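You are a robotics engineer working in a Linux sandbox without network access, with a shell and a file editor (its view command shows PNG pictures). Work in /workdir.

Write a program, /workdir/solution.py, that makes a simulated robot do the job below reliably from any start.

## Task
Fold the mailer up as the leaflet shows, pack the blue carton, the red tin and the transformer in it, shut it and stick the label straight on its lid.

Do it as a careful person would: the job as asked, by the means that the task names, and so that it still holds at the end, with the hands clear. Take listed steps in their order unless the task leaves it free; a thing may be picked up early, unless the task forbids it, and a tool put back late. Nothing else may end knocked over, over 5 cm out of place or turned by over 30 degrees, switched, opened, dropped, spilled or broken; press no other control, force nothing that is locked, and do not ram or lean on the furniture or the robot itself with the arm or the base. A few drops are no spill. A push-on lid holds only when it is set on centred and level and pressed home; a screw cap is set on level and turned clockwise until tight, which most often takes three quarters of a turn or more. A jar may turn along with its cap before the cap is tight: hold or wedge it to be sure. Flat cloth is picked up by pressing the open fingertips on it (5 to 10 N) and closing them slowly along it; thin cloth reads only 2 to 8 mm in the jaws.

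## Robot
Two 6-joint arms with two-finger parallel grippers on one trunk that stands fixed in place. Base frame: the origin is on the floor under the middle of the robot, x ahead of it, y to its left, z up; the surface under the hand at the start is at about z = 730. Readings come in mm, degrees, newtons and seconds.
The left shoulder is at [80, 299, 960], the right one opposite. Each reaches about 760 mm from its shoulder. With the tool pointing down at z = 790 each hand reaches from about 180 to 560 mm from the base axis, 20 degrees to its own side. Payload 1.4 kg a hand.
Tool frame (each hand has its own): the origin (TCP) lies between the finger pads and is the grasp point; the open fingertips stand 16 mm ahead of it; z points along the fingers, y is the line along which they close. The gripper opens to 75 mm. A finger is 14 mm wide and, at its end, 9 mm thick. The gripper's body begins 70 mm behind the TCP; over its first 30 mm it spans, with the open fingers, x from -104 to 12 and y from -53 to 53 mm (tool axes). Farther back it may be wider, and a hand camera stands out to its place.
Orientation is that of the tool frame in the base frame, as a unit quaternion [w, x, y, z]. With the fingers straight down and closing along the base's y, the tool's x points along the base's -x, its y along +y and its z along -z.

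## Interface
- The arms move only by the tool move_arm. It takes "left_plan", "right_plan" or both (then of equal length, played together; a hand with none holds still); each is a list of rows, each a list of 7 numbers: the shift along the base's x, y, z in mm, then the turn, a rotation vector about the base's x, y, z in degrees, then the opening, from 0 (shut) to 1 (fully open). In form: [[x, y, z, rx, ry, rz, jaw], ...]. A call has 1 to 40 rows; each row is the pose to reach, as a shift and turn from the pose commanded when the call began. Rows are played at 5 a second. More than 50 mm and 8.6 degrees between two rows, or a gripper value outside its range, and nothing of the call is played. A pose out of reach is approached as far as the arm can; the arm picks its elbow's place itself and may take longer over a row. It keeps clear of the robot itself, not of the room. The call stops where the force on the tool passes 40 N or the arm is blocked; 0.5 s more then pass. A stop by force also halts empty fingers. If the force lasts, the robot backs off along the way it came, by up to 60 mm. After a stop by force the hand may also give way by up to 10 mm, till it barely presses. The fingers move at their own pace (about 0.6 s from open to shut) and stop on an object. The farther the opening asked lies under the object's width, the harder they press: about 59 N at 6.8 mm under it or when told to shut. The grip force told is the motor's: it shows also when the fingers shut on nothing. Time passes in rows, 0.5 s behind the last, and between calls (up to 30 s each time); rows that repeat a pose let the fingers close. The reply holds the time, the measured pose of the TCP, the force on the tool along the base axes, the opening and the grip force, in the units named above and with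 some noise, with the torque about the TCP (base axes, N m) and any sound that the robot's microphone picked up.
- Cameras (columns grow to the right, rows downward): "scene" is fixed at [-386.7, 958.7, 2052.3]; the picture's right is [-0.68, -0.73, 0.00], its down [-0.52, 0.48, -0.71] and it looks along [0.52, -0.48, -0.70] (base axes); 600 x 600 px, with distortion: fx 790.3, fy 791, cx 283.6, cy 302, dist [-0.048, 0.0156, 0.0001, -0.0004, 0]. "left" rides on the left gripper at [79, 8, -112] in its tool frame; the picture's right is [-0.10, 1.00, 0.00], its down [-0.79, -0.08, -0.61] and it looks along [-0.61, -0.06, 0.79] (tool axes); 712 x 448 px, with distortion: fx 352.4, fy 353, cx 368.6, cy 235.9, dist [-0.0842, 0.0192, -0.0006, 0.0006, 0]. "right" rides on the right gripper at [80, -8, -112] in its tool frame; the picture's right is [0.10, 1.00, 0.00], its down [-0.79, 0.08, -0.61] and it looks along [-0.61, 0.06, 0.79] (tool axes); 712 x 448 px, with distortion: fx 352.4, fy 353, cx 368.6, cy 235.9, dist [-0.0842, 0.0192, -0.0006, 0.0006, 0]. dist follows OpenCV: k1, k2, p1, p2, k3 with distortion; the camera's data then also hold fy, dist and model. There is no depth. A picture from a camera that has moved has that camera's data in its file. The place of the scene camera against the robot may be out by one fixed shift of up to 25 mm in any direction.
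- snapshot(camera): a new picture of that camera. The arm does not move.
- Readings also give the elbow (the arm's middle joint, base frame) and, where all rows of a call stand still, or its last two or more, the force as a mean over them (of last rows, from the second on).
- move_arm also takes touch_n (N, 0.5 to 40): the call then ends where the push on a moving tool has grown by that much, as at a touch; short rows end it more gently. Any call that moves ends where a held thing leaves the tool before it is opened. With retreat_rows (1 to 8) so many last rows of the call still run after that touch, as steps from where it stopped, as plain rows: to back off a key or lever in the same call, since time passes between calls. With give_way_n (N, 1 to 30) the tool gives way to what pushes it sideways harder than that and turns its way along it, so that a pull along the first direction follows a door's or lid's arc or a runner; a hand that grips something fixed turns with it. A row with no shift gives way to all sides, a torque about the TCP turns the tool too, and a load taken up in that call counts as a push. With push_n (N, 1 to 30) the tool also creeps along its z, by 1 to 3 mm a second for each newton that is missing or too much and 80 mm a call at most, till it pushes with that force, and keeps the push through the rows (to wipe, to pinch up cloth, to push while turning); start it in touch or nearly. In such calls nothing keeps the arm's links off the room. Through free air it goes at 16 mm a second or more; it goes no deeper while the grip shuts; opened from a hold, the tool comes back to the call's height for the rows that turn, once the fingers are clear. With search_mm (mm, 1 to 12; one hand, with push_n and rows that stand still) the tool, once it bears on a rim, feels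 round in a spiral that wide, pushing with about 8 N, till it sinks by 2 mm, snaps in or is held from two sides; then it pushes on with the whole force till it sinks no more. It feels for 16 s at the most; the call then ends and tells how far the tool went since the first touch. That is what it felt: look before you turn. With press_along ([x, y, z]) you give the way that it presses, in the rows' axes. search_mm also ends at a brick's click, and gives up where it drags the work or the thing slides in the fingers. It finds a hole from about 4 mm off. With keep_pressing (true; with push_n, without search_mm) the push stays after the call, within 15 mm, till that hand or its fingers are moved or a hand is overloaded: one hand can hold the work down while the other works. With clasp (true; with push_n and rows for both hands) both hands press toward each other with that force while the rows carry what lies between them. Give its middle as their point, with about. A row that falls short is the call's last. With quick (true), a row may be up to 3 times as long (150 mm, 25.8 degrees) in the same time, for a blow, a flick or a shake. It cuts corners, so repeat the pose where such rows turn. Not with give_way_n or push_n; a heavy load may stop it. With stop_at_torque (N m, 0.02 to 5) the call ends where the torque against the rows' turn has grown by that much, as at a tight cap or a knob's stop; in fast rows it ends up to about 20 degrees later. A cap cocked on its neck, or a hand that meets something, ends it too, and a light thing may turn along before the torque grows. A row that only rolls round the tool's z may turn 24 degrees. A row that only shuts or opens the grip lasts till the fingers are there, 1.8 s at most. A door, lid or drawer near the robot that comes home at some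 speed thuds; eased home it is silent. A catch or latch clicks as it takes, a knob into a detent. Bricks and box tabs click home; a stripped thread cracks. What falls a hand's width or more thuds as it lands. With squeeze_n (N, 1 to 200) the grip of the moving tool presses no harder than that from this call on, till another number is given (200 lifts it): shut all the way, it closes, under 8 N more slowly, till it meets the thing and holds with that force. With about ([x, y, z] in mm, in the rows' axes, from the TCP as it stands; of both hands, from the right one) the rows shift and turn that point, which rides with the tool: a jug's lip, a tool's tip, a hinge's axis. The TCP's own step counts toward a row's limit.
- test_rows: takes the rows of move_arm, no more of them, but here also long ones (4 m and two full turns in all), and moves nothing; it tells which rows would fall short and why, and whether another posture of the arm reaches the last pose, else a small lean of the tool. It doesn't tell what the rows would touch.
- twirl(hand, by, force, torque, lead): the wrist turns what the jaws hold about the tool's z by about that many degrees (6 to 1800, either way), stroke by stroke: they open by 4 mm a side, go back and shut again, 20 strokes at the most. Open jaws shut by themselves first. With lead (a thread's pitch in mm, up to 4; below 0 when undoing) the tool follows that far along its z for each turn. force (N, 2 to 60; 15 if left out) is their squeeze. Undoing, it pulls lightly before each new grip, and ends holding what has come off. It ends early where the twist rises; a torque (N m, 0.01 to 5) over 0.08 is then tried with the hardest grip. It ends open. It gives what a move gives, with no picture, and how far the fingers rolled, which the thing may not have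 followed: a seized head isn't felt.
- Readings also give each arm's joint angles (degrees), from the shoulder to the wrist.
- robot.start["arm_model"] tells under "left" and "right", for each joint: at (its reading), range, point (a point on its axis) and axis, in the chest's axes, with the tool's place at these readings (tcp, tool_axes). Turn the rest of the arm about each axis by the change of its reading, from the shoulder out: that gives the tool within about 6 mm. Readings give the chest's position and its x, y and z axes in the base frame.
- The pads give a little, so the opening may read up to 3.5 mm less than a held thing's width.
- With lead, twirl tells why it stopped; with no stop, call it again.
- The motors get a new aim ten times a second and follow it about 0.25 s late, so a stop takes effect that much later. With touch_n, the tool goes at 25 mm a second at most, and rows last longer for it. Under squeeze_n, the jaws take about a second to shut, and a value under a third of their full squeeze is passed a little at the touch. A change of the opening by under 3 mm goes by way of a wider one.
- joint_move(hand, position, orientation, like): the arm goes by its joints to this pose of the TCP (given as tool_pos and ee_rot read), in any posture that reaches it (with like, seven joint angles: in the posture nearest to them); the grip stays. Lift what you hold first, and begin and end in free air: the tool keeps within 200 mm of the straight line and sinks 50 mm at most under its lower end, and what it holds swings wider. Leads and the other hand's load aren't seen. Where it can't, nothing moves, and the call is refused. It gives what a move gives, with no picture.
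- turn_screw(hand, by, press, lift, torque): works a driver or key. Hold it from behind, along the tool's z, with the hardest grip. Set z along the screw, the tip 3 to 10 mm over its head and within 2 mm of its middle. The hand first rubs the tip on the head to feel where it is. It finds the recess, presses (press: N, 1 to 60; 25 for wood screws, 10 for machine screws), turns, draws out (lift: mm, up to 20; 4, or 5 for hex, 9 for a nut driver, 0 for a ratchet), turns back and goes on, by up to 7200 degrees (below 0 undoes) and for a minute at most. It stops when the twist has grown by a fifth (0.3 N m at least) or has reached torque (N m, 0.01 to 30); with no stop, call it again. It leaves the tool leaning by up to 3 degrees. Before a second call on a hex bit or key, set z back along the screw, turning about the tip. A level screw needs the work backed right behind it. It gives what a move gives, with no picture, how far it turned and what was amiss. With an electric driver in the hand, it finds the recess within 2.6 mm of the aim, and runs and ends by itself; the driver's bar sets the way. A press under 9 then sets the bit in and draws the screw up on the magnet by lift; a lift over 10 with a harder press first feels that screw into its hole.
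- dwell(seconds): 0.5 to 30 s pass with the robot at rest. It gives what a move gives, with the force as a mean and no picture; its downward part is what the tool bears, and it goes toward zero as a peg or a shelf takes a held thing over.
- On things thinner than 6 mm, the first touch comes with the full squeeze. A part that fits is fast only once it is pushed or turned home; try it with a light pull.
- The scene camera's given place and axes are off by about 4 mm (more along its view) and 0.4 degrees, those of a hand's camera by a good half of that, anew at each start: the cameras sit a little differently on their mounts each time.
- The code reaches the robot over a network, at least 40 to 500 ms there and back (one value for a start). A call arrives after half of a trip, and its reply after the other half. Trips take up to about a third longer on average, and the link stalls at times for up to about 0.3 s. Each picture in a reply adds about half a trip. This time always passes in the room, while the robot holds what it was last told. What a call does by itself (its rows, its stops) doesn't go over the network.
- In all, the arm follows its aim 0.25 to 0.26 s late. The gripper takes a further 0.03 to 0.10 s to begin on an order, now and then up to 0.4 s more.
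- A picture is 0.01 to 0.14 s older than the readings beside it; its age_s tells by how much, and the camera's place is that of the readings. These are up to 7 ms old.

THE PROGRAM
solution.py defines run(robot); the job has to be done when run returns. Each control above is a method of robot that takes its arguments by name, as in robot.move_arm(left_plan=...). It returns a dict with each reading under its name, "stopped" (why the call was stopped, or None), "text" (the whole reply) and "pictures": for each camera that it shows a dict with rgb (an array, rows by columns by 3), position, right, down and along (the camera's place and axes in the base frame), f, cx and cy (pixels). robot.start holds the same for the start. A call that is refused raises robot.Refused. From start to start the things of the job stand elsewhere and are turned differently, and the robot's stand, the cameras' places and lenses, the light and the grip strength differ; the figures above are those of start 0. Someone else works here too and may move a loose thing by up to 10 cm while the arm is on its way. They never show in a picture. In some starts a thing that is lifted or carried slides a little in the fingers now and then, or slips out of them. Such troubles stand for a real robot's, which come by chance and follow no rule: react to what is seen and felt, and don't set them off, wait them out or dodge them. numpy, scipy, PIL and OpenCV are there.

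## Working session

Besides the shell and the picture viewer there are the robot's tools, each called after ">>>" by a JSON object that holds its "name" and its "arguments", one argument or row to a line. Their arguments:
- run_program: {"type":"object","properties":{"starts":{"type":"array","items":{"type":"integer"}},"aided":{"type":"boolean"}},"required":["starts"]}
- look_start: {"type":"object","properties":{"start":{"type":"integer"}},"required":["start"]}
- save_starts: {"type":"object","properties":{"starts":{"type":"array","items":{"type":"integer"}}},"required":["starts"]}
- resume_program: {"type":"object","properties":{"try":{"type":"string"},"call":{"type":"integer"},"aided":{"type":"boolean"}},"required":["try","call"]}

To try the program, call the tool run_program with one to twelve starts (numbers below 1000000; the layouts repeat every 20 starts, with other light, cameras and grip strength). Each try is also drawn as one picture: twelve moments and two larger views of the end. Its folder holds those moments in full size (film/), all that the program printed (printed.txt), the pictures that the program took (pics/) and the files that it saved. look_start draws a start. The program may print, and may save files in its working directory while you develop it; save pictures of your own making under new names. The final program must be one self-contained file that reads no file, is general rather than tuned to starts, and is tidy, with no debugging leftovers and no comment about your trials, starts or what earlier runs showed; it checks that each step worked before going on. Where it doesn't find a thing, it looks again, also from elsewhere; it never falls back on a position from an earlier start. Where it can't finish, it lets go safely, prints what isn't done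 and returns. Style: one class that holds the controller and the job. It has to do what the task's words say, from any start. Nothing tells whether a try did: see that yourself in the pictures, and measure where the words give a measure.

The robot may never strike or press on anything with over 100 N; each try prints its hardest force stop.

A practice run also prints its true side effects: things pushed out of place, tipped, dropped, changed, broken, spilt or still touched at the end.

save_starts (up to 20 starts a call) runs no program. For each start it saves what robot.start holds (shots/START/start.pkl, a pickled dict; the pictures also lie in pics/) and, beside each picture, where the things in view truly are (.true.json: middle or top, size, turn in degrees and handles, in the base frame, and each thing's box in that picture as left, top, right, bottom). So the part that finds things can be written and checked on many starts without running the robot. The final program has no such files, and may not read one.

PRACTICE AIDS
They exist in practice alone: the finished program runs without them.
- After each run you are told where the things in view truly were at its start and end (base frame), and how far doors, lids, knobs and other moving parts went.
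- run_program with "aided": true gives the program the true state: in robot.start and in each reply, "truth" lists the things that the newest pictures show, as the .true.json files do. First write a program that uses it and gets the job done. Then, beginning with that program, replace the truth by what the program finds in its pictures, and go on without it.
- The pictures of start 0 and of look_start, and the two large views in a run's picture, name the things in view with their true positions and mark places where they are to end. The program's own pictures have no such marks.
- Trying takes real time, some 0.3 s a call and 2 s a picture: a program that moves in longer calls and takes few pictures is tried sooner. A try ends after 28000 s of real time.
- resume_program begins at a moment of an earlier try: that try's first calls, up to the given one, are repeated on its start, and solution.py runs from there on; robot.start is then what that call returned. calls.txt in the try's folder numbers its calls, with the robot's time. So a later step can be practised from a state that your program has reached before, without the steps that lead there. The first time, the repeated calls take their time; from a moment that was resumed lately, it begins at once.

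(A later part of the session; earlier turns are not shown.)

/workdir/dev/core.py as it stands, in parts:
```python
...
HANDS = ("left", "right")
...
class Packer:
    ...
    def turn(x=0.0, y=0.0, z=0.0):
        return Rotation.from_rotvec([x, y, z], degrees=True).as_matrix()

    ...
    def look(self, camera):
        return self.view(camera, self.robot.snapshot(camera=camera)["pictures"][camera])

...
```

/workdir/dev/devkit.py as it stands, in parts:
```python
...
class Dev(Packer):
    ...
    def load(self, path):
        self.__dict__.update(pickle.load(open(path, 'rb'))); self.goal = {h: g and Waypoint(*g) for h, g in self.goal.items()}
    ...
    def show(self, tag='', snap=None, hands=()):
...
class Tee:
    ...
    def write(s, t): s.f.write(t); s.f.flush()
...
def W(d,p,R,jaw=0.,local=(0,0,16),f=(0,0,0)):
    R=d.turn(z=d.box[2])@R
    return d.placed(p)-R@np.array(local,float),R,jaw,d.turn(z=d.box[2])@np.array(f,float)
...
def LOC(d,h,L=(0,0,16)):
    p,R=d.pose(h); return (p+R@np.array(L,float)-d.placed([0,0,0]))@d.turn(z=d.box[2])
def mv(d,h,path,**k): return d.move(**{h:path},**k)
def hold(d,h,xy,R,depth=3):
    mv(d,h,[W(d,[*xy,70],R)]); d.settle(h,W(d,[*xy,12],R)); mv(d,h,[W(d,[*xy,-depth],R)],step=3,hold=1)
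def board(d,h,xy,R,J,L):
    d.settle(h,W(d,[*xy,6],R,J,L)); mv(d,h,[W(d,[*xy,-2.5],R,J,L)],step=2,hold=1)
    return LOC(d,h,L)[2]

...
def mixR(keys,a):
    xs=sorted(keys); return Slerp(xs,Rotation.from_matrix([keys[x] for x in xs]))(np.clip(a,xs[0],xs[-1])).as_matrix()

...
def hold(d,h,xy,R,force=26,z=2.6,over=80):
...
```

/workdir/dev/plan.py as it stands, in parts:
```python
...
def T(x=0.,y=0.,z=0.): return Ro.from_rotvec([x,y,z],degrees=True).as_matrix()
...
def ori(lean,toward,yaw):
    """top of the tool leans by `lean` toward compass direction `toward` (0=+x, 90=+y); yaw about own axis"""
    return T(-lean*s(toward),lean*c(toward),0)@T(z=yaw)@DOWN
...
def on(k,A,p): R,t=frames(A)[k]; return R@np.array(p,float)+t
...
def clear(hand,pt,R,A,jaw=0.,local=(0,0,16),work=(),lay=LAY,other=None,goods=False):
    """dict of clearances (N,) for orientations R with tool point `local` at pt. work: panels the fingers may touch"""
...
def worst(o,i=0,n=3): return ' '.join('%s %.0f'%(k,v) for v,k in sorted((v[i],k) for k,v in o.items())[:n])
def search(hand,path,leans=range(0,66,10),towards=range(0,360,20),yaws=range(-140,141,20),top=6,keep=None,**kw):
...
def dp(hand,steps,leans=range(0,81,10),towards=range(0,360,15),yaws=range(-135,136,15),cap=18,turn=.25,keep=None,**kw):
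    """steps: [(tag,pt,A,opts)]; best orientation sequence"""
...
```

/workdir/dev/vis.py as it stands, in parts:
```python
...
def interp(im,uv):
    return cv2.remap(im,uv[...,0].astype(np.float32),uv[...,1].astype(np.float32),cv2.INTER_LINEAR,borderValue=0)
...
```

```bash
cd /workdir; cat dev/devkit.py; cat dev/e14.py; cat dev/plan.py; cat dev/build.sh dev/last.sh
```

```text
import pickle, os, sys, time
np.set_printoptions(precision=1, suppress=True, linewidth=170)
SHORT = {'mailer front wall':'F','mailer back wall':'B','mailer lid':'lid','mailer tuck flap':'flap','mailer left lid wing':'wL','mailer right lid wing':'wR',
 'mailer left front ear':'eFL','mailer right front ear':'eFR','mailer left back ear':'eBL','mailer right back ear':'eBR',
 'mailer left outer wall':'oL','mailer left wall top':'tL','mailer left inner wall':'iL','mailer right outer wall':'oR','mailer right wall top':'tR','mailer right inner wall':'iR'}
class Count:
    def __init__(s, r): s.r = r; s.n = 0; s.start = r.start; s.Refused = r.Refused
    def __getattr__(s, k):
        f = getattr(s.r, k)
        def g(**kw):
            s.n += 1
            return f(**kw)
        return g
class Dev(Packer):
    def __init__(self, robot, path=None):
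        if path: self.robot = Count(robot); self.state = robot.start; self.views = []; self.goal = dict.fromkeys(HANDS); self.load(path); self.robot.n = self.ncalls
        else: super().__init__(Count(robot))
    KEEP = ('error', 'command', 'jaw', 'box', 'model', 'chest')
    def save(self, name):
        self.state = self.robot.dwell(seconds=0.5); self.ncalls = self.robot.n
        pickle.dump(self.dump(), open(name + '.pkl', 'wb'))
        print('saved', name, 'call', self.ncalls, 'clock', self.state['clock'])
    def dump(self):
        return {**{k: v for k, v in self.__dict__.items() if k not in ('robot', 'state', 'views')}, 'goal': {h: g and tuple(g) for h, g in self.goal.items()}}
    def load(self, path):
        self.__dict__.update(pickle.load(open(path, 'rb'))); self.goal = {h: g and Waypoint(*g) for h, g in self.goal.items()}
    def play(self, rows, **o):
        ok = super().play(rows, **o)
        extra = [l for l in self.state['text'].split('\n') if not l.startswith(('clock', 'left_', 'right_', 'chest', 'left joints', 'right joints'))]
        if extra and any(extra): print('   !', self.state['clock'], ' | '.join(extra).replace('hand out of reach, approached as far as the arm can','SHORT')[:200])
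        if not ok and getattr(self,'strict',True) and 'touch_n' not in o: self.show('ABORT', hands=HANDS); raise RuntimeError('stop')
        return ok
    def truth(self, snap=None):
        r = self.robot.snapshot(camera=snap) if snap else self.state
        return {t['name']: t for t in r.get('truth', [])}
    def show(self, tag='', snap=None, hands=()):
        T = self.truth(snap); s = '%s #%d' % (tag, self.robot.n)
        if 'mailer' in T:
            m = (*np.array(T['mailer']['centre']).astype(int).tolist(), T['mailer']['yaw'] + 90, T['mailer']['tilt'])
            if m != getattr(self, 'lastm', None): s += ' M(%d,%d,%d) y%g t%g' % m
            self.lastm = m
        s += ' ' + ' '.join('%s=%.3g' % (v, T[k]['now']) for k, v in SHORT.items() if k in T and abs(T[k]['now'] - self.__dict__.setdefault('lasta', {}).get(k, 0)) >= 0.7)
        self.lasta.update({k: T[k]['now'] for k in SHORT if k in T and abs(T[k]['now'] - self.lasta.get(k, 0)) >= 0.7})
        for h in hands:
            a = self.aim(h); loc = lambda p: (p - self.placed([0, 0, 0])) @ self.turn(z=self.box[2])
            s += ' %s err%s F%s' % (h[0], err(self,h), np.array(self.state[h + '_wrist_force']))
        print(s)
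        self.ncalls = self.robot.n
        if not snap: pickle.dump(self.dump(), open('s%d.pkl' % self.ncalls, 'wb'))

def finish():
    sys.stdout.flush()
    if isinstance(sys.stdout, Tee): sys.stdout = sys.__stdout__
class Tee:
    def __init__(s): s.f = open('log.txt', 'w')
    def write(s, t): s.f.write(t); s.f.flush()
    def flush(s): pass
def run(robot):
    import traceback
    old = sys.stdout; sys.stdout = Tee()
    t0 = time.time()
    try: main(robot)
    except Exception: print('\n'.join(l for l in traceback.format_exc().split('\n') if '~~' not in l and '^^' not in l)[-700:])
    print('real %.0f s' % (time.time() - t0)); sys.stdout = old

c=lambda a:np.cos(np.radians(a)); s=lambda a:np.sin(np.radians(a))
def W(d,p,R,jaw=0.,local=(0,0,16),f=(0,0,0)):
    R=d.turn(z=d.box[2])@R
    return d.placed(p)-R@np.array(local,float),R,jaw,d.turn(z=d.box[2])@np.array(f,float)
Z=np.array([0,0,1.])
def ori(lean,toward,yaw): return Packer.turn(-lean*s(toward),lean*c(toward),0)@Packer.turn(z=yaw)@DOWN
def LOC(d,h,L=(0,0,16)):
    p,R=d.pose(h); return (p+R@np.array(L,float)-d.placed([0,0,0]))@d.turn(z=d.box[2])
def mv(d,h,path,**k): return d.move(**{h:path},**k)
def hold(d,h,xy,R,depth=3):
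    mv(d,h,[W(d,[*xy,70],R)]); d.settle(h,W(d,[*xy,12],R)); mv(d,h,[W(d,[*xy,-depth],R)],step=3,hold=1)
def board(d,h,xy,R,J,L):
    d.settle(h,W(d,[*xy,6],R,J,L)); mv(d,h,[W(d,[*xy,-2.5],R,J,L)],step=2,hold=1)
    return LOC(d,h,L)[2]

from scipy.spatial.transform import Slerp
def mixR(keys,a):
    xs=sorted(keys); return Slerp(xs,Rotation.from_matrix([keys[x] for x in xs]))(np.clip(a,xs[0],xs[-1])).as_matrix()

sys.path.insert(0,'/workdir/dev')
from plan import frames,on,PAN
def ear_lift(d,h,x,top=45):
    fwd=10 if x>0 else -14
    g=SIDE[h]; R=d.turn(x=-2*g)@d.turn(y=-fwd)@DOWN; L=(7*np.sign(fwd),-7.5*g,16)
    P=lambda y,z: W(d,[x,g*y,z],R,0,L)
    mv(d,h,[P(150,70)]); z0=board(d,h,(x,g*150),R,0,L)
    mv(d,h,[P(150,z0-.5),P(137,z0-.5)],step=3,hold=1); d.show('z0=%.1f push %s'%(z0,LOC(d,h,L)))
    mv(d,h,[P(90+56*c(a)-9,z0+56*s(a)-min(4,a/8)) for a in np.arange(3,top+1,3)]); d.show('ear up')
    mv(d,h,[P(158,56*s(top)-4),P(160,70)]); d.show('released')
    return z0
def pinch(d,ear,A,rho,jaw,u=36,v=36,n=0):
    g=1 if ear[2]=='L' else -1; sx=-1 if ear[1]=='F' else 1
    R,t=frames(A)[ear]; G=R@np.array([sx*(59+u),g*(90+v),1.3+n])+t
    z=-R@np.array([sx*s(rho),g*c(rho),0]); y=-R[:,2]*g
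    return W(d,G,np.array([np.cross(y,z),y,z]).T,jaw,(0,0,8))
def hold(d,h,xy,R,force=26,z=2.6,over=80):
    L=min(((x,y,16) for x in(-6,7) for y in(-7.5,7.5)),key=lambda p:(R@p)[2])
    P=lambda z:W(d,[*xy,z],R,0,L)
    mv(d,h,[P(over),P(z+20)]); mv(d,h,[P(z+5)],step=8,hold=1); f0=d.state[h+'_wrist_force'][2]
    depth=3
    for _ in range(4):
        mv(d,h,[P(z-depth)],step=3,hold=1); f=d.state[h+'_wrist_force'][2]
        if f>force-4: break
        depth+=min(4,(force-f)/4.5)
    print('hold depth %.1f f %.1f f0 %.1f'%(depth,f,f0))
def lag(d,h):
    return d.aim(h)[0]-d.pose(h)[0]
def track(d,h,fn,angles,chunk=3,cap=18,tag='',gain=1.,**k):
    off=np.zeros(3)
    for i in range(0,len(angles),chunk):
        part=angles[i:i+chunk]
        mv(d,h,[(p+off,R,J) for p,R,J,_ in map(fn,part)],**k); d.show('%s %d'%(tag,part[-1]),hands=[h])
        off=gain*lag(d,h); off*=min(1,cap/np.linalg.norm(off))
def nudge(d,h,v):
    p,R=d.aim(h); mv(d,h,[(p+d.turn(z=d.box[2])@np.array(v,float),R,d.jaw[h])])
def ear_pinch(d,h,e,rho,angles):
    w=e[1]; g=SIDE[h]; sx=-1 if w=='F' else 1
    ear_lift(d,h,80*sx,54)
    A={e:50}; J=36/75; r0=rho(0)
    R=d.turn(z=-d.box[2])@pinch(d,e,A,r0,J)[1]; L=(0,18*g,16)
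    x=sx*(95-8*s(r0))
    P=lambda y,z: W(d,[x,g*y,z],R,J,L)
    mv(d,h,[P(156,50)]); d.settle(h,P(154,11),tries=1)
    mv(d,h,[P(139,11),P(132,14),pinch(d,e,A,r0,J,n=15),pinch(d,e,A,r0,.2,n=5)],step=6); d.show('lifted')
    mv(d,h,[pinch(d,e,A,r0,0)],hold=4,squeeze_n=18); d.show('pinched w%.1f g%.0f'%(d.state[h+'_width'],d.state[h+'_grasp_force']),hands=[h])
    track(d,h,lambda a:pinch(d,e,{w:a,e:50},rho(a),0),angles,tag=w)
    d.state=d.robot.dwell(seconds=2); d.show('dwelt w%.1f g%.0f'%(d.state[h+'_width'],d.state[h+'_grasp_force']),hands=HANDS)
    a=angles[-1]*.5
    mv(d,h,[pinch(d,e,{w:a+8,e:50},rho(a),0),pinch(d,e,{w:a,e:45},rho(a),.3),pinch(d,e,{w:a,e:45},rho(a),.4,u=36+40*s(rho(a)),v=76)],step=10); d.show('away',hands=HANDS)
def hold(d,h,xy,R,force=28,z=2.6,over=80,side=(0,0)):
    L=min(((x,y,16) for x in(-6,7) for y in(-7.5,7.5)),key=lambda p:(R@p)[2])
    P=lambda z:W(d,[*xy,z],R,0,L)
    mv(d,h,[P(over),P(z+20),P(z+12),P(z+6)],hold=1)
    mv(d,h,[P(z-4)],step=3,hold=1); press(d,h,force,side)
def press(d,h,force=28,side=(0,0)):
    for _ in range(5):
        miss=np.array([-side[0],-side[1],force])-d.state[h+'_wrist_force']
        if abs(miss[2])<3.5 and np.abs(miss[:2]).max()<2.5: break
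        p,R=d.aim(h); mv(d,h,[(p-np.clip(miss/[.8,.8,4],-8,8)*[1,1,1].__mul__(1),R,0)],step=3,hold=1)
        print('  press lag',lag(d,h),d.state[h+'_wrist_force'])
def logk(d,h):
    q=d.joints(h); qc=d.solve(h,*d.command[h],q)[0]; p,r,pts,ax=d.chain(h,q)
    f=np.array(d.state[h+'_wrist_force']); m=np.array(d.state[h+'_moment'])
    tau=np.cross(ax,(p-pts)/1000)@f+ax@m
    open('k.txt','a').write(' '.join('%.5f'%v for v in np.r_[h=='left',qc-q,tau])+'\n')
_play=Dev.play
def play2(self,rows,**o):
    ok=_play(self,rows,**o)
    if ok:
        for h in rows[0]: logk(self,h)
    return ok
Dev.play=play2

def hold(d,h,xy,R,force=26,z=2.6,over=80,side=(0,0)):
    L=min(((x,y,16) for x in(-6,7) for y in(-7.5,7.5)),key=lambda p:(R@p)[2])
    P=lambda z,f=(0,0,0):W(d,[*xy,z],R,0,L,f)
    mv(d,h,[P(over),P(z+20),P(z+12),P(z+5),P(z+2),P(z-1),P(z-2,(0,0,-6)),P(z-2-force*.15,(*side,-force))],hold=1)
    print('  hold',LOC(d,h,L),d.state[h+'_wrist_force'])
def err(d,h):
    g=d.goal[h]; p,R=d.pose(h)
    return (g.pos+16*g.rot[:,2]-p-16*R[:,2])@d.turn(z=d.box[2]) if g else np.zeros(3)
def main(robot):
    d = Dev(robot,'/workdir/runs/012_start9/cal.pkl')
    h='right'
    hold(d,'left',(15,15),ori(28,85,0),side=(-4,0)); d.look('left'); d.show('held',hands=['left'])
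    y=-30
    for back,side,H in ((4,28,10),(4,28,13)):
        R=d.turn(y=-back)@ori(side,270,90); L=(7 if side else 0,37.5,16)
        P=lambda x,z,f=0,fz=0:W(d,[x,y,z],R,1,L,(f,0,fz))
        mv(d,h,[P(-110,100),P(-121,40)]); z0=board(d,h,(-121,y),R,1,L); d.show('z0 %.1f'%z0,hands=[h])
        mv(d,h,[P(-121,z0-1),P(-116,z0-1,H)],step=4,hold=1); d.show('push %s'%LOC(d,h,L),hands=[h])
        mv(d,h,[P(-58-58.5*c(a),z0+58.5*s(a)-a/10,H) for a in (4,10,18,26)]); d.show('%s'%(LOC(d,h,L)),hands=[h])
        if d.lasta.get('F',0)>15: break
        mv(d,h,[P(-110,40)])
    else: return
    K={26:R,60:ori(30,270,90),140:ori(30,255,90)}
    def Q(a,k=1):
        J=np.interp(a,[60,110],[1,.3]); N=k*np.interp(a,[26,50,90,140],[H,7,6,8]); t=max(0,a-100)*1.3
        return W(d,on('F',{'F':a},(-59-np.interp(a,[70,100],[58.5,50]),y,0))+[1,0,-np.interp(a,[0,60,85,100],[2,4,0,0])],mixR(K,a),J,(0,37.5*J,13),(N*c(t),0,-N*s(t)))
    for a1 in range(45,150,15):
        mv(d,h,[Q(a) for a in range(a1-10,a1+1,5)]); d.show('F %d'%a1,hands=HANDS)
    d.state=d.robot.dwell(seconds=5); d.show('held',hands=HANDS); d.look('scene');d.look(h)
    mv(d,h,[Q(a,(a-80)/60) for a in (130,120,110,100,90,80)]); d.show('F',hands=[h])
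    mv(d,h,[Q(70,0),W(d,[-85,-80,120],ori(20,270,45),.3)]); d.show('end',snap='scene'); d.show('end')
"""vectorised clearance planner. everything in the mailer frame (z above the board)."""
import numpy as np,cv2
from scipy.spatial.transform import Rotation as Ro
np.set_printoptions(precision=1,suppress=True,linewidth=170)
def T(x=0.,y=0.,z=0.): return Ro.from_rotvec([x,y,z],degrees=True).as_matrix()
DOWN=np.diag([-1.,1,-1]); c=lambda a:np.cos(np.radians(a)); s=lambda a:np.sin(np.radians(a))
U=lambda v:v/np.linalg.norm(v,axis=-1,keepdims=True)
LAY=[(316,50),(316,175),(380,175),(380,110),(425,55)]
def ori(lean,toward,yaw):
    """top of the tool leans by `lean` toward compass direction `toward` (0=+x, 90=+y); yaw about own axis"""
    return T(-lean*s(toward),lean*c(toward),0)@T(z=yaw)@DOWN
def tool_spheres(jaw):
    S=[];L=[]
    for sg in(-1,1):
        y=sg*37.5*jaw
        for z,x0,th in((12.2,-7,7.5),(5,-13,8),(-3,-21,10),(-13,-31,13),(-25,-43,16),(-38,-55,19),(-52,-85,23)):
            r=th/2
            for x in np.linspace(x0+r,7-r,int((7-x0)/th)+1): S.append((x,y+sg*r,z,r)); L.append(('tip' if z>0 else 'fin')+'-+'[sg>0])
    for x in np.linspace(-91,-1,6):
        for y in np.linspace(-40,40,5): S.append((x,y,-80,15)); L.append('body')
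    for x in(-99,7):
        for y in(-48,48):
            for z in(-75,-95): S.append((x,y,z,6)); L.append('body')
    for z in(-110,-130,-151,-171): S.append((-44,0,z,33)); L.append('wrist')
    S+= [(88,0,-127,19),(60,0,-115,8),(35,0,-105,8),(10,0,-100,10)]; L+=['cam']*4
    return np.array(S),L
def arm(hand,M,pos,R,jaw):
    """pos (N,3) TCP in the mailer frame, R (N,3,3). returns spheres (N,K,4), labels, joint margin (N), joints"""
    base=np.array([60-M[0],(300 if hand=='left' else -300)-M[1],219.])
    W=pos+R@np.array([-44,0,-166.]); t=R[:,:,2]
    r=W-base; r[:,2]=0; r=U(r); n=np.cross([0,0,1.],r); Z=np.array([0,0,1.])
    l=U(t-np.sum(t*n,1,keepdims=True)*n); u=np.cross(l,n)
    j6=90+np.degrees(np.arcsin(np.clip(np.sum(t*n,1),-1,1)))
    J5=W-74*l; Sh=base+20*r; d=J5-Sh; a=np.sum(d*r,1); b=d[:,2]; D=np.hypot(a,b)
    ce=(D**2-264**2-252.2**2)/(2*264*252.2); el=np.arccos(np.clip(ce,-1,1))
    j2=np.arctan2(a,b)-np.arctan2(252.2*np.sin(el),264+252.2*np.cos(el))
    E=Sh+264*(np.sin(j2)[:,None]*r+np.cos(j2)[:,None]*Z)
    j5=(np.degrees(np.arctan2(np.sum(l*r,1),l[:,2])-j2-el)-13.76+180)%360-180
    j7=np.degrees(np.arctan2(np.sum(np.cross(-R[:,:,0],u)*t,1),np.sum(-R[:,:,0]*u,1)))
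    j4=np.degrees(el)+13.76
    marg=np.min([88-abs(j5),88-abs(j6-90),118-abs(j7),j4-35,175-j4],0)
    S,L=tool_spheres(jaw); out=[np.concatenate([pos[:,None]+np.einsum('nij,kj->nki',R,S[:,:3]),np.broadcast_to(S[None,:,3:],(len(pos),len(S),1))],2)]; L=list(L)
    def add(a,b,rad,k,name):
        w=np.linspace(0,1,k)[None,:,None]; P=a[:,None]*(1-w)+b[:,None]*w
        out.append(np.concatenate([P,np.full(P.shape[:2]+(1,),rad)],2)); L.extend([name]*k)
    add(W+45*u,W+80*u,31,3,'motor'); add(W+60*u,J5+10*u,28,3,'link4'); add(J5-12*n,J5+12*n,34,2,'j5'); add(J5,E,30,8,'fore')
    return np.concatenate(out,1),np.array(L),marg,np.stack([np.degrees(j2),j4,j5,j6,j7],1)
def boxd(S,lo,hi):
    q=np.maximum(np.array(lo)-S[...,:3],S[...,:3]-np.array(hi))
    return np.linalg.norm(np.maximum(q,0),axis=-1)+np.minimum(q.max(-1),0)-S[...,3]
def rect(x0,x1,y0,y1): return [(x0,y0),(x1,y0),(x1,y1),(x0,y1)]
PAN={'floor':(None,None,None,rect(-59,59,-93,93)),'F':('floor',(-59,0),(0,1,0),rect(-117.5,-59,-90,90)),'B':('floor',(59,0),(0,-1,0),rect(59,117.5,-90,90)),
 'lid':('B',(117.5,0),(0,-1,0),rect(117.5,232,-82,82)),'flap':('lid',(232,0),(0,-1,0),[(232,-78),(270,-78),(284,-62),(284,62),(270,78),(232,78)])}
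for k,g in(('L',1),('R',-1)):
    m=lambda P,sx=1:[(sx*x,g*y) for x,y in P]; ear=[(62,90),(115.5,90),(113.5,120),(99.5,146),(62,146)]
    PAN['eF'+k]=('F',(0,90*g),(g,0,0),m(ear,-1)); PAN['eB'+k]=('B',(0,90*g),(g,0,0),m(ear))
    PAN['w'+k]=('lid',(0,82*g),(g,0,0),m([(119,82),(226,82),(208,132),(168,132),(137,113),(122,94)]))
    PAN['o'+k]=('floor',(0,93*g),(g,0,0),m(rect(-60.5,60.5,93,151.5))); PAN['t'+k]=('o'+k,(0,151.5*g),(g,0,0),m(rect(-57,57,151.5,158.5))); PAN['i'+k]=('t'+k,(0,158.5*g),(g,0,0),m(rect(-55,55,158.5,216)))
def frames(A):
    F={}
    for k,(par,piv,ax,_) in PAN.items():
        if par is None: F[k]=(np.eye(3),np.zeros(3)); continue
        R=T(*(np.array(ax)*A.get(k,0))); p=np.array([*piv,1.3]); R0,t0=F[par]; F[k]=(R0@R,R0@(p-R@p)+t0)
    return F
def on(k,A,p): R,t=frames(A)[k]; return R@np.array(p,float)+t
def paneld(S,k,fr,side=None):
    R,t=fr[k]; P=(S[...,:3]-t)@R; V=np.array(PAN[k][3],float); E=np.roll(V,-1,0)-V
    N=U(E[:,::-1]*[1,-1]); N*=np.sign(np.sum((V-V.mean(0))*N,1))[:,None]
    d=(P[...,:2]@N.T-np.sum(V*N,1)).max(-1); z=abs(P[...,2]-1.3)-1.3
    if side is not None: z=np.where((side!=0)&(z<25),side*(P[...,2]-1.3)-1.3,z)
    return np.hypot(np.maximum(d,0),np.maximum(z,0))+np.minimum(np.maximum(d,z),0)-S[...,3]
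def clear(hand,pt,R,A,jaw=0.,local=(0,0,16),work=(),lay=LAY,other=None,goods=False):
    """dict of clearances (N,) for orientations R with tool point `local` at pt. work: panels the fingers may touch"""
    R=np.asarray(R).reshape(-1,3,3); pos=np.array(pt,float)-R@np.array(local,float); fr=frames(A); out={}
    def put(k,v): out[k]=np.minimum(out.get(k,999),v)
    for i,M in enumerate(lay):
        S,L,m,J=arm(hand,M,pos,R,jaw); put('joint',m*1.5)
        tip=np.char.startswith(L,'tip'); fin=np.char.startswith(L,'fin')
        sel=np.ones(len(L),bool) if i==0 else np.isin(L,['motor','link4','j5','fore'])
        put('shelf',boxd(S,[-500,-900,49],[165-M[0],900,134]).min(1)+5)
        put('feeder',np.minimum(boxd(S[:,sel],[146,-335,0],[266,-215,75]),boxd(S[:,sel],[123,-310,73],[213,-240,77])).min(1))
        put('leaflet',((300-S[:,sel,0])*c(35)+(S[:,sel,2]+11)*s(35)-S[:,sel,3]).min(1))
        put('board',(S[...,2]-S[...,3])[:,~tip&~fin].min(1)); put('boardf',(S[...,2]-S[...,3])[:,fin].min(1)+8)
        if goods and i==0: put('goods',np.minimum(boxd(S,[-5,232,0],[320,400,23]),boxd(S,[95,160,0],[320,400,23])).min(1)+8)
        for k in PAN:
            if i==0:
                mine=(tip|fin)&(np.char.endswith(L,'-+'[int(local[1]>0)]) if jaw>.2 else True)
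                d=paneld(S,k,fr,mine*work[k] if k in work else None)
                d=d+np.where(tip,14 if k in work or abs(fr[k][0][2,2])>.999 else 6,np.where(fin,7,0))
            else: d=paneld(S[:,sel],k,fr)
            put(k,d.min(1))
        if other is not None:
            oh,op,oR,oj=other; B=arm(oh,M,np.array([op],float)-oR@[0,0,16.],oR[None],oj)[0][0]
            d2=(S[...,:3]**2).sum(-1)[...,None]+(B[:,:3]**2).sum(-1)-2*S[...,:3]@B[:,:3].T
            put('arm',(np.sqrt(np.maximum(d2,0))-S[...,3:]-B[:,3]).min((1,2))-10)
    return out
def worst(o,i=0,n=3): return ' '.join('%s %.0f'%(k,v) for v,k in sorted((v[i],k) for k,v in o.items())[:n])
def search(hand,path,leans=range(0,66,10),towards=range(0,360,20),yaws=range(-140,141,20),top=6,keep=None,**kw):
    G=[(a,b,y) for a in leans for b in (towards if a else [0]) for y in yaws]
    if keep: G=[g for g in G if keep(ori(*g))]
    R=np.array([ori(*g) for g in G]); tot={}
    for st in path:
        k2=dict(kw); k2.update(st[2] if len(st)>2 else {})
        for k,v in clear(hand,st[0],R,st[1],**k2).items(): tot[k]=np.minimum(tot.get(k,999),v)
    sc=np.min(list(tot.values()),0)
    for i in np.argsort(-sc)[:top]: print('  ',G[i],worst(tot,i))
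if __name__=='__main__':
    import sys; sys.path.insert(0,'/workdir/dev')
    from geo import Packer,Fake,Q
    p=Packer(Fake(9))
    for h,g in(('left',(40,100,-30)),('right',(30,250,60))):
        R=ori(*g); pos=np.array([10,20,30.])
        print(arm(h,(324,65),pos[None],R[None],0)[3],np.degrees(Q(p,h,pos+[324,65,741],R)))

from scipy.spatial.transform import Slerp
def mixR(keys,a):
    xs=sorted(keys); return Slerp(xs,Ro.from_matrix([ori(*keys[x]) for x in xs]))(np.clip(a,xs[0],xs[-1])).as_matrix()
def dp(hand,steps,leans=range(0,81,10),towards=range(0,360,15),yaws=range(-135,136,15),cap=18,turn=.25,keep=None,**kw):
    """steps: [(tag,pt,A,opts)]; best orientation sequence"""
    G=[(a,b,y) for a in leans for b in (towards if a else [0]) for y in yaws]
    if keep: G=[g for g in G if keep(g)]
    R=np.array([ori(*g) for g in G]); Q=Ro.from_matrix(R).as_quat(); cand=[]
    for st in steps:
        k2=dict(kw); k2.update(st[3] if len(st)>3 else {})
        o=clear(hand,st[1],R,st[2],**k2); sc=np.min(list(o.values()),0); i=np.argsort(-sc)[:400]
        cand.append((i,np.maximum(cap-sc[i],0)**2/8,o))
    cost=cand[0][1]; back=[]
    for (i0,_,_),(i1,c1,_) in zip(cand,cand[1:]):
        ang=np.degrees(2*np.arccos(np.clip(abs(Q[i0]@Q[i1].T),0,1))); tot=cost[:,None]+turn*ang+.004*ang**2
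        back.append(tot.argmin(0)); cost=tot.min(0)+c1
    j=[cost.argmin()]
    for b in back[::-1]: j.append(b[j[-1]])
    for st,(i,_,o),k in zip(steps,cand,j[::-1]): print('  ',st[0],G[i[k]],worst(o,i[k]))
#!/bin/bash
cd /workdir; cat dev/core.py dev/devkit.py $1 > solution.py; python3 -m py_compile solution.py
#!/bin/bash
cd /workdir; n=$(ls runs | tail -1 | cut -d_ -f1); for d in runs/${n}_*; do echo "== $d"; cut -c1-${1:-220} $d/log.txt; done
```

View /workdir/start0/pics/000_scene.png

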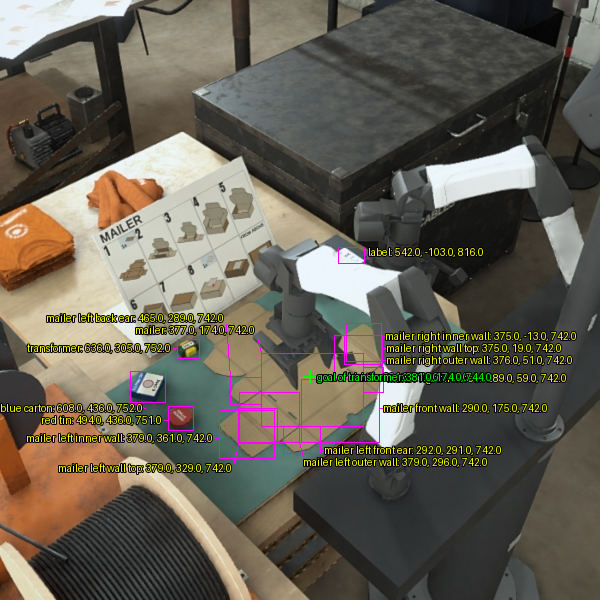

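```bash
cd /workdir; ls pics runs | head -100; cat runs/035_start9/log.txt; python3 -c "
import json
d=json.load(open('shots/9/pics/000_scene.true.json'))
for t in (d if isinstance(d,list) else d.get('things',d)): print(json.dumps(t)[:420])
"
```

```text
pics:
all_scene0.png
all_scene1.png
m.png
z4.png
z8.png
z9.png

runs:
002_start1
003_start9
004_start9
005_start4
005_start9
006_start9
007_start9
008_start9
009_start9
010_start9
011_start9
012_start9
013_start9
014_start9
015_start9
016_start9
017_start9
018_start9
019_start3
020_start3
021_start3
022_start3
023_start3
024_start3
025_start9
026_start9
027_start9
028_start9
029_start9
030_start9
031_start9
032_start9
033_start9
034_start9
035_start9
  hold [ 8.9 19.1 -5.8] [3.0, 3.3, 28.4]
held #43 M(324,65,742) y0 t0  l err[ 6.1 -4.1  2.5] F[ 3.   3.3 28.4]
z0 0.2 #49  r err[ 0.1  0.9 -2.6] F[-0.6 -1.5  6.9]
push [-112.2  -31.     0.8] #50  r err[-3.7  1.3 -2. ] F[-9.3 -1.9  2.2]
[-85.6 -30.4  24.6] #51  r err[-24.2   1.   -5.2] F[ 0.1  0.7 -0.3]
z0 0.1 #58  r err[ 0.5 -0.7 -2.6] F[-0.7 -2.2  5.7]
push [-111.6  -30.6    0.5] #59  r err[-4.3  0.8 -1.8] F[-11.8  -1.6   2.1]
[-107.1  -30.4   22.9] #60 M(324,64,742) y0 t0 F=22 r err[-3.4  0.6 -0. ] F[-10.2   1.1  -3.4]
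real 32 s
{"name": "mailer", "centre": [324.0, 65.0, 742.0], "size": [186.0, 118.0, 3.0], "yaw": -90.0, "tilt": 0, "foot_top_z": [741.0, 744.0], "box": [92, 352, 216, 470]}
{"name": "blue carton", "centre": [545.0, 303.0, 752.0], "size": [56.0, 56.0, 22.0], "yaw": 91.0, "tilt": 0, "foot_top_z": [741.0, 763.0], "box": [243, 257, 289, 293]}
{"name": "mailer inside", "top": [328.0, 65.0, 744.0], "size": [142.0, 91.0], "yaw": -90.0}
{"name": "red tin", "centre": [370.0, 329.0, 751.0], "size": [50.0, 50.0, 20.0], "yaw": -144.0, "tilt": 0, "foot_top_z": [741.0, 761.0], "box": [149, 289, 167, 299]}
{"name": "transformer", "centre": [545.0, 369.0, 752.0], "size": [44.0, 34.0, 22.0], "yaw": 177.0, "tilt": 0, "foot_top_z": [741.0, 763.0], "box": [239, 245, 268, 264]}
{"name": "label", "centre": [492.0, -210.0, 816.0], "size": [70.0, 90.0, 0.0], "yaw": -90.0, "tilt": 0, "foot_top_z": [815.0, 817.0], "box": [314, 454, 435, 533]}
{"name": "mailer right front ear", "centre": [237.0, -51.0, 742.0], "handles": [[241.0, -72.0, 742.0]], "moves": "turns", "axis": [-1.0, 0.0, 0.0], "pivot": [235.0, -25.0, 742.0], "now": -0.0, "shut_open": [90.0, 0.0], "box": [59, 466, 114, 513]}
{"name": "mailer right outer wall", "centre": [324.0, -58.0, 742.0], "moves": "turns", "axis": [-1.0, 0.0, 0.0], "pivot": [324.0, -28.0, 742.0], "now": 0.0, "shut_open": [90.0, 0.0], "box": [110, 445, 231, 510]}
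{"name": "mailer right wall top", "centre": [324.0, -90.0, 742.0], "moves": "turns", "axis": [-1.0, 0.0, 0.0], "pivot": [324.0, -86.0, 742.0], "now": -0.0, "shut_open": [90.0, 0.0], "box": [121, 481, 228, 511]}
{"name": "mailer right inner wall", "centre": [324.0, -122.0, 742.0], "handles": [[324.0, -143.0, 742.0]], "moves": "turns", "axis": [-1.0, 0.0, 0.0], "pivot": [324.0, -93.0, 742.0], "now": -0.0, "shut_open": [90.0, 0.0], "box": [122, 485, 239, 555]}
{"name": "mailer left inner wall", "centre": [324.0, 252.0, 742.0], "handles": [[324.0, 272.0, 742.0]], "moves": "turns", "axis": [1.0, 0.0, 0.0], "pivot": [324.0, 223.0, 742.0], "now": -0.0, "shut_open": [90.0, 0.0], "box": [112, 305, 171, 336]}
{"name": "mailer front wall", "centre": [236.0, 65.0, 742.0], "moves": "turns", "axis": [0.0, 1.0, 0.0], "pivot": [265.0, 65.0, 742.0], "now": 0.0, "shut_open": [90.0, 0.0], "box": [47, 370, 111, 479]}
{"name": "mailer left wall top", "centre": [324.0, 220.0, 742.0], "moves": "turns", "axis": [1.0, 0.0, 0.0], "pivot": [324.0, 216.0, 742.0], "now": -0.0, "shut_open": [90.0, 0.0], "box": [108, 326, 171, 340]}
{"name": "mailer right back ear", "centre": [411.0, -51.0, 742.0], "handles": [[407.0, -72.0, 742.0]], "moves": "turns", "axis": [-1.0, 0.0, 0.0], "pivot": [413.0, -25.0, 742.0], "now": 0.0, "shut_open": [90.0, 0.0], "box": [218, 432, 268, 476]}
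{"name": "mailer left outer wall", "centre": [324.0, 187.0, 742.0], "moves": "turns", "axis": [1.0, 0.0, 0.0], "pivot": [324.0, 158.0, 742.0], "now": 0.0, "shut_open": [90.0, 0.0], "box": [88, 328, 183, 369]}
{"name": "packing board", "centre": [394.0, 65.0, 735.0], "size": [740.0, 430.0, 11.0], "yaw": -90.0, "tilt": 0, "foot_top_z": [730.0, 741.0], "box": [20, 240, 515, 620]}
```

```bash
cd /workdir
python3 - <<'E'
import re
s=open('dev/plan.py').read()
s=s.replace("F[k]=(R0@R,R0@(p-R@p)+t0)\n    return F","F[k]=(R0@R,R0@(p-R@p)+t0)\n    if 'root' in A:\n        R0,t0=F[A['root']]; F={k:(R0.T@R,R0.T@(t-t0)) for k,(R,t) in F.items()}\n    return F")
open('dev/plan.py','w').write(s)
E
cat > dev/p8.py <<'E'
from plan import *
import time
for h,g in (('left',1),('right',-1)):
  for xy in ((85,80*g),(95,80*g),(90,40*g)):
    for b in (85,100):
        t=time.time()
        print(h,xy,b)
        search(h,[((*xy,5),{'root':'B','B':a,'F':8}) for a in (b-25,b)],leans=range(10,61,10),towards=range(0,121,15) if g>0 else range(240,361,15),yaws=range(-135,136,15),top=2,goods=True)
print(time.time()-t)
E
cd dev; time python3 p8.py
```

```text
left (85, 80) 85
   (20, 75, 0) eFL 3 oL 3 joint 7
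   (20, 45, 75) oL 2 joint 3 eFL 9
left (85, 80) 100
   (20, 75, 0) eFL -6 oL -5 F -1
   (30, 75, -15) eFL -7 floor -6 oL -5
left (95, 80) 85
   (10, 0, 90) floor 6 iL 6 oL 6
   (20, 60, -90) oL 5 floor 6 joint 7
left (95, 80) 100
   (40, 90, 15) tL -2 oL -2 eFL -1
   (30, 90, 0) oL -4 eFL -2 F -0
left (90, 40) 85
   (20, 45, 90) joint 3 iL 3 tL 3
   (50, 75, -75) oL 2 goods 6 floor 9
left (90, 40) 100
   (60, 90, 0) oL -1 eBL 0 tL 1
   (50, 90, 0) oL -4 floor -3 F -1
right (85, -80) 85
   (50, 285, 75) oR -3 tR -1 iR 2
   (20, 270, -30) oR -5 eFR -4 tR -3
right (85, -80) 100
   (30, 270, 0) oR -9 floor -8 eFR -6
   (50, 270, 0) iR -9 oR -7 tR -1
right (95, -80) 85
   (50, 285, 90) tR 5 iR 5 oR 6
   (30, 270, -15) eFR 3 oR 3 joint 9
right (95, -80) 100
   (40, 270, -15) tR -2 oR -2 eFR -1
   (30, 270, 0) oR -4 eFR -2 joint -2
right (90, -40) 85
   (40, 270, -30) oR -2 eFR 2 floor 4
   (40, 285, -75) oR -2 joint 0 eBR 3
right (90, -40) 100
   (60, 270, 0) feeder -4 oR -1 eBR 0
   (50, 270, 0) oR -4 floor -3 F -1
1.0446622371673584
real	0m12.361s
user	0m10.895s
sys	0m1.500s
```

```bash
cd /workdir; cat > dev/p8.py <<'E'
from plan import *
# holder candidates vs lifter, floor lifting
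for hp,hg in (((95,75,5),(30,80,0)),((95,75,5),(40,85,10)),((95,70,5),(20,60,-90)),((95,70,5),(45,80,-80)),((92,60,5),(50,85,0))):
    print(hp,hg,[worst(clear('left',hp,ori(*hg),{'root':'B','B':b,'F':b/6},goods=True),n=2) for b in (0,75,85)])
    for y,g in ((-30,(28,270,90)),(-30,(40,270,90))):
        print('    ',y,g,[worst(clear('right',on('F',{'root':'B','B':b,'F':b/6},(-117.5+max(0,b-60),y,0)),ori(*g),{'root':'B','B':b,'F':b/6},1,(0,37.5,16),work={'F':-1},other=('left',hp,ori(*hg),0)),n=2) for b in (10,40,70,85)])
print('B sweep')
for p,B in (((165,-170,75),47),((165,-110,70),47),((120,-95,55),62),((80,-75,45),75)):
    for g in ((45,270,0),(45,262,10),(50,270,15),(40,270,0),(50,255,15)):
        o=clear('right',p,ori(*g),{'B':B,'F':87},other=('left',(-30,110,5),ori(30,80,80),0))
        print(p,g,worst(o,n=5))
E
cd dev; python3 p8.py
```

```text
(95, 75, 5) (30, 80, 0) ['joint 1 B 14', 'eFL -12 joint 1', 'eFL -6 oL -5']
     -30 (28, 270, 90) ['F 10 floor 17', 'F 14 eFR 44', 'joint -32 F 9', 'joint -32 F 9']
     -30 (40, 270, 90) ['F 10 floor 16', 'F 14 eFR 36', 'F 7 joint 23', 'joint -32 F 9']
(95, 75, 5) (40, 85, 10) ['goods 7 B 13', 'eFL -5 oL -3', 'tL -4 oL -4']
     -30 (28, 270, 90) ['F 10 floor 17', 'F 14 eFR 44', 'joint -32 F 9', 'joint -32 F 9']
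     -30 (40, 270, 90) ['F 10 floor 16', 'F 14 eFR 36', 'F 7 joint 23', 'joint -32 F 9']
(95, 70, 5) (20, 60, -90) ['joint 2 B 15', 'joint 2 B 15', 'joint 2 oL 5']
     -30 (28, 270, 90) ['F 10 floor 17', 'F 14 arm 39', 'joint -32 F 9', 'joint -32 arm 6']
     -30 (40, 270, 90) ['F 10 floor 16', 'F 14 eFR 36', 'F 7 joint 23', 'joint -32 F 9']
(95, 70, 5) (45, 80, -80) ['B 12 goods 14', 'oL 11 B 12', 'oL -2 tL 3']
     -30 (28, 270, 90) ['F 10 floor 17', 'F 14 eFR 44', 'joint -32 F 9', 'joint -32 F 9']
     -30 (40, 270, 90) ['F 10 floor 16', 'F 14 eFR 36', 'F 7 joint 23', 'joint -32 F 9']
(92, 60, 5) (50, 85, 0) ['goods 1 B 12', 'iL -3 tL -2', 'iL 1 goods 1']
     -30 (28, 270, 90) ['F 10 floor 17', 'F 14 eFR 44', 'joint -32 F 9', 'joint -32 F 9']
     -30 (40, 270, 90) ['F 10 floor 16', 'F 14 eFR 36', 'F 7 joint 23', 'joint -32 F 9']
B sweep
(165, -170, 75) (45, 270, 0) joint -32 feeder 18 wR 45 B 85 boardf 88
(165, -170, 75) (45, 262, 10) joint -32 feeder 18 wR 45 B 85 boardf 88
(165, -170, 75) (50, 270, 15) joint -32 feeder 14 wR 46 B 86 boardf 86
(165, -170, 75) (40, 270, 0) joint -32 feeder 21 wR 45 B 84 boardf 89
(165, -170, 75) (50, 255, 15) feeder 15 joint 21 wR 46 B 85 boardf 86
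(165, -110, 70) (45, 270, 0) joint -32 wR 6 feeder 20 lid 39 flap 47
(165, -110, 70) (45, 262, 10) joint -32 wR 1 feeder 20 lid 39 flap 46
(165, -110, 70) (50, 270, 15) joint -32 wR 7 feeder 11 lid 40 flap 47
(165, -110, 70) (40, 270, 0) joint -32 wR 4 feeder 29 lid 38 flap 45
(165, -110, 70) (50, 255, 15) wR 2 feeder 14 joint 19 lid 39 flap 47
(120, -95, 55) (45, 270, 0) joint -3 wR 1 feeder 16 lid 28 B 32
(120, -95, 55) (45, 262, 10) wR -2 feeder 22 lid 27 joint 30 B 31
(120, -95, 55) (50, 270, 15) wR 3 joint 6 feeder 14 lid 28 B 31
(120, -95, 55) (40, 270, 0) joint -17 wR -1 feeder 24 lid 28 B 32
(120, -95, 55) (50, 255, 15) wR -2 feeder 21 lid 27 B 30 eBR 32
(80, -75, 45) (45, 270, 0) wR -14 B 4 lid 4 eBR 5 flap 22
(80, -75, 45) (45, 262, 10) wR -16 B 2 eBR 5 lid 5 flap 18
(80, -75, 45) (50, 270, 15) wR -14 B 3 lid 5 eBR 7 flap 25
(80, -75, 45) (40, 270, 0) wR -15 lid 4 B 4 eBR 5 flap 13
(80, -75, 45) (50, 255, 15) wR -12 B 1 eBR 4 lid 6 flap 22
```

```bash
cd /workdir; python3 - <<'E'
import json,glob,numpy as np
for n in range(20):
    T={}
    for f in glob.glob(f'shots/{n}/pics/*.true.json'):
        d=json.load(open(f))
        for t in (d if isinstance(d,list) else d.get('things',d)): T[t['name']]=t
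    m=np.array(T['mailer']['centre'][:2])
    print(n,m.astype(int),T['mailer']['yaw']+90,*[(k[:3],*(np.array(T[k]['centre'][:2])-m).astype(int).tolist(),T[k]['tilt']) for k in ('blue carton','red tin','transformer') if k in T])
E
```

```text
0 [377 174] -1.0 ('blu', 231, 262, 0) ('red', 117, 262, 0) ('tra', 259, 131, 0)
1 [322 124] -1.0 ('blu', 201, 303, 0) ('red', 90, 333, 0) ('tra', 99, 263, 0)
2 [324  65] 0.0 ('blu', 212, 323, 0) ('red', 309, 307, 13) ('tra', 259, 116, 0)
3 [422  54] 1.0 ('blu', 236, 290, 0) ('red', 267, 192, 0) ('tra', 50, 302, 0)
4 [374 165] 0.0 ('blu', 205, 214, 0) ('red', 293, 291, 23) ('tra', 67, 329, 0)
5 [324 165] 0.0 ('blu', 292, 342, 15) ('red', 206, 237, 0) ('tra', 282, 218, 0)
6 [316  61] 0.0 ('blu', 196, 324, 0) ('red', 274, 268, 0) ('tra', 271, 194, 0)
7 [325  71] 0.0 ('blu', 47, 313, 0) ('red', 149, 224, 0) ('tra', 298, 303, 17)
8 [324  65] 0.0 ('blu', 88, 289, 0) ('red', 269, 171, 0) ('tra', 159, 193, 0)
9 [324  65] 0.0 ('blu', 221, 238, 0) ('red', 46, 264, 0) ('tra', 221, 304, 0)
10 [328  58] 0.0 ('blu', 231, 344, 0) ('red', 88, 279, 0) ('tra', 264, 117, 0)
11 [320  52] 0.0 ('blu', 269, 132, 0) ('red', 288, 321, 26) ('tra', 147, 196, 0)
12 [324 165] 0.0 ('blu', 225, 336, 0) ('red', 36, 285, 0) ('tra', 215, 217, 0)
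13 [374 115] 0.0 ('blu', 296, 301, 16) ('red', 140, 232, 0) ('tra', 75, 345, 0)
14 [381 110] 0.0 ('blu', 149, 312, 0) ('red', 258, 216, 0) ('tra', 56, 283, 0)
15 [328  75] -2.0 ('blu', 31, 298, 0) ('red', 289, 270, 0) ('tra', 125, 188, 0)
16 [329  50] 0.0 ('blu', 150, 201, 0) ('red', 264, 335, 0) ('tra', 118, 309, 0)
17 [324 165] 0.0 ('blu', 190, 308, 0) ('red', 276, 261, 0) ('tra', 46, 260, 0)
18 [425  63] 1.0 ('blu', 214, 348, 0) ('red', 194, 193, 0) ('tra', 271, 137, 0)
19 [372 172] 0.0 ('blu', 240, 181, 0) ('red', 119, 201, 0) ('tra', 21, 280, 0)
```

```bash
cd /workdir; sed -i 's/^LAY=.*/LAY=[(316,52),(322,166),(378,175),(425,60)]/' dev/plan.py; cat > dev/p8.py <<'E'
from plan import *
hp,hg=(95,70,5),(45,80,-80)
print('holder'); search('left',[(hp,{'root':'B','B':a,'F':a/6}) for a in (0,70,82)],leans=range(25,56,5),towards=range(50,101,5),yaws=list(range(-105,-50,10))+list(range(-20,21,10)),top=4,goods=True)
for y in (25,-30):
    print(y)
    st=[]
    for b in (5,30,55,70,82):
        A={'root':'B','B':b,'F':b/6}
        st.append((b,on('F',A,(-117.5+max(0,b-65),y,0)),A))
    dp('right',st,leans=range(20,61,5),towards=range(220,291,10),yaws=range(60,111,10),jaw=1,local=(0,37.5,16),work={'F':-1},other=('left',hp,ori(*hg),0))
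print('pinch')
for y in (25,-30,-65):
  for sig in (25,35,45,55):
    out=[]
    for b,f in ((50,0),(25,45),(0,90),(0,115),(0,140)):
        A={'root':'B','B':b,'F':f} if b else {'B':47,'F':f}
        R=T(y=b+f-90)@ori(sig,270,90); p=on('F',A,(-117.5+22,y,1.3))
        o=clear('right',p,R,A,jaw=.04,work={'F':0}); o.pop('F'); o.pop('eFR')
        out.append(worst(o,n=1))
    print(y,sig,out)
E
cd dev; python3 p8.py
```

```text
holder
   (40, 70, -95) joint 13 oL 13 B 13
   (35, 70, -95) F 11 oL 11 B 13
   (35, 70, -85) joint 9 oL 11 B 13
   (30, 70, -85) oL 9 B 14 floor 14
25
   5 (25, 260, 90) F 10 shelf 10 floor 15
   30 (35, 240, 80) F 15 shelf 26 floor 56
   55 (45, 230, 80) F 15 eFR 54 eFL 56
   70 (45, 230, 80) F 15 joint 43 eFR 49
   82 (45, 230, 80) F 15 joint 29 arm 35
-30
   5 (25, 260, 90) F 10 shelf 10 floor 15
   30 (30, 240, 90) F 15 shelf 29 eFR 45
   55 (35, 230, 90) F 15 eFR 43 joint 60
   70 (35, 230, 90) F 15 joint 39 eFR 43
   82 (35, 230, 90) F 15 joint 22 floor 44
pinch
25 25 ['shelf 26', 'shelf 20', 'joint 25', 'joint -32', 'lid -32']
25 35 ['shelf 26', 'shelf 19', 'shelf 42', 'joint -18', 'joint -32']
25 45 ['shelf 26', 'shelf 19', 'shelf 42', 'joint 38', 'joint -32']
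25 55 ['shelf 26', 'shelf 19', 'oR 26', 'oR 22', 'lid -12']
-30 25 ['shelf 26', 'shelf 20', 'shelf 42', 'joint -23', 'joint -32']
-30 35 ['shelf 26', 'shelf 19', 'shelf 42', 'joint 36', 'joint -32']
-30 45 ['shelf 26', 'shelf 19', 'shelf 42', 'floor 40', 'joint -32']
-30 55 ['joint 24', 'shelf 19', 'iR 26', 'iR 22', 'wR -28']
-65 25 ['shelf 26', 'shelf 20', 'shelf 42', 'joint 21', 'joint -32']
-65 35 ['shelf 26', 'shelf 19', 'shelf 42', 'floor 41', 'joint -32']
-65 45 ['joint 23', 'shelf 19', 'shelf 42', 'floor 40', 'wR -30']
-65 55 ['joint 14', 'shelf 19', 'board 29', 'board 24', 'wR -8']
```

```bash
cd /workdir; cat > dev/e15.py <<'E'
def main(robot):
    d = Dev(robot,'/workdir/runs/012_start9/cal.pkl')
    h='right'
    hold(d,'left',(95,70),ori(40,70,-95)); d.look('left'); d.show('held',hands=['left'])
    y=25; R=d.turn(y=-4)@ori(28,270,90); L=(7,37.5,16); H=7
    P=lambda x,z,f=0,fz=0:W(d,[x,y,z],R,1,L,(f,0,fz))
    mv(d,h,[P(-110,100),P(-121,40)]); z0=board(d,h,(-121,y),R,1,L); d.show('z0 %.1f'%z0,hands=[h])
    mv(d,h,[P(-121,z0-1),P(-116,z0-1,H)],step=4,hold=1); d.show('push %s'%LOC(d,h,L),hands=[h])
    K={12:R,35:ori(35,245,85),55:ori(42,235,80)}
    A=lambda b:{'root':'B','B':b,'F':b/5}
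    def Q(b,k=1,sink=None):
        sink=np.interp(b,[0,15,65,82],[0,3,4,20]) if sink is None else sink
        return W(d,on('F',A(b),(-117.5+sink*(b>40),y,0))+[1,0,(z0-sink)*(b<=40)],mixR(K,b),1,L,(k*np.interp(b,[8,30,60],[H,4,2]),0,0))
    for part in ((1.5,4,8,12),(20,28,36),(44,52,60),(68,75,82)):
        mv(d,h,[Q(b) for b in part]); d.show('b %d'%part[-1],hands=HANDS)
        if d.lasta.get('B',0)<part[-1]/3: d.look('scene'); return
    d.state=d.robot.dwell(seconds=5); d.show('held',hands=HANDS); d.look('scene');d.look(h)
    mv(d,h,[Q(b,.3,20) for b in (70,60,50)]); d.show('back',hands=HANDS)
E
dev/build.sh dev/e15.py
```

```text
(no output)
```

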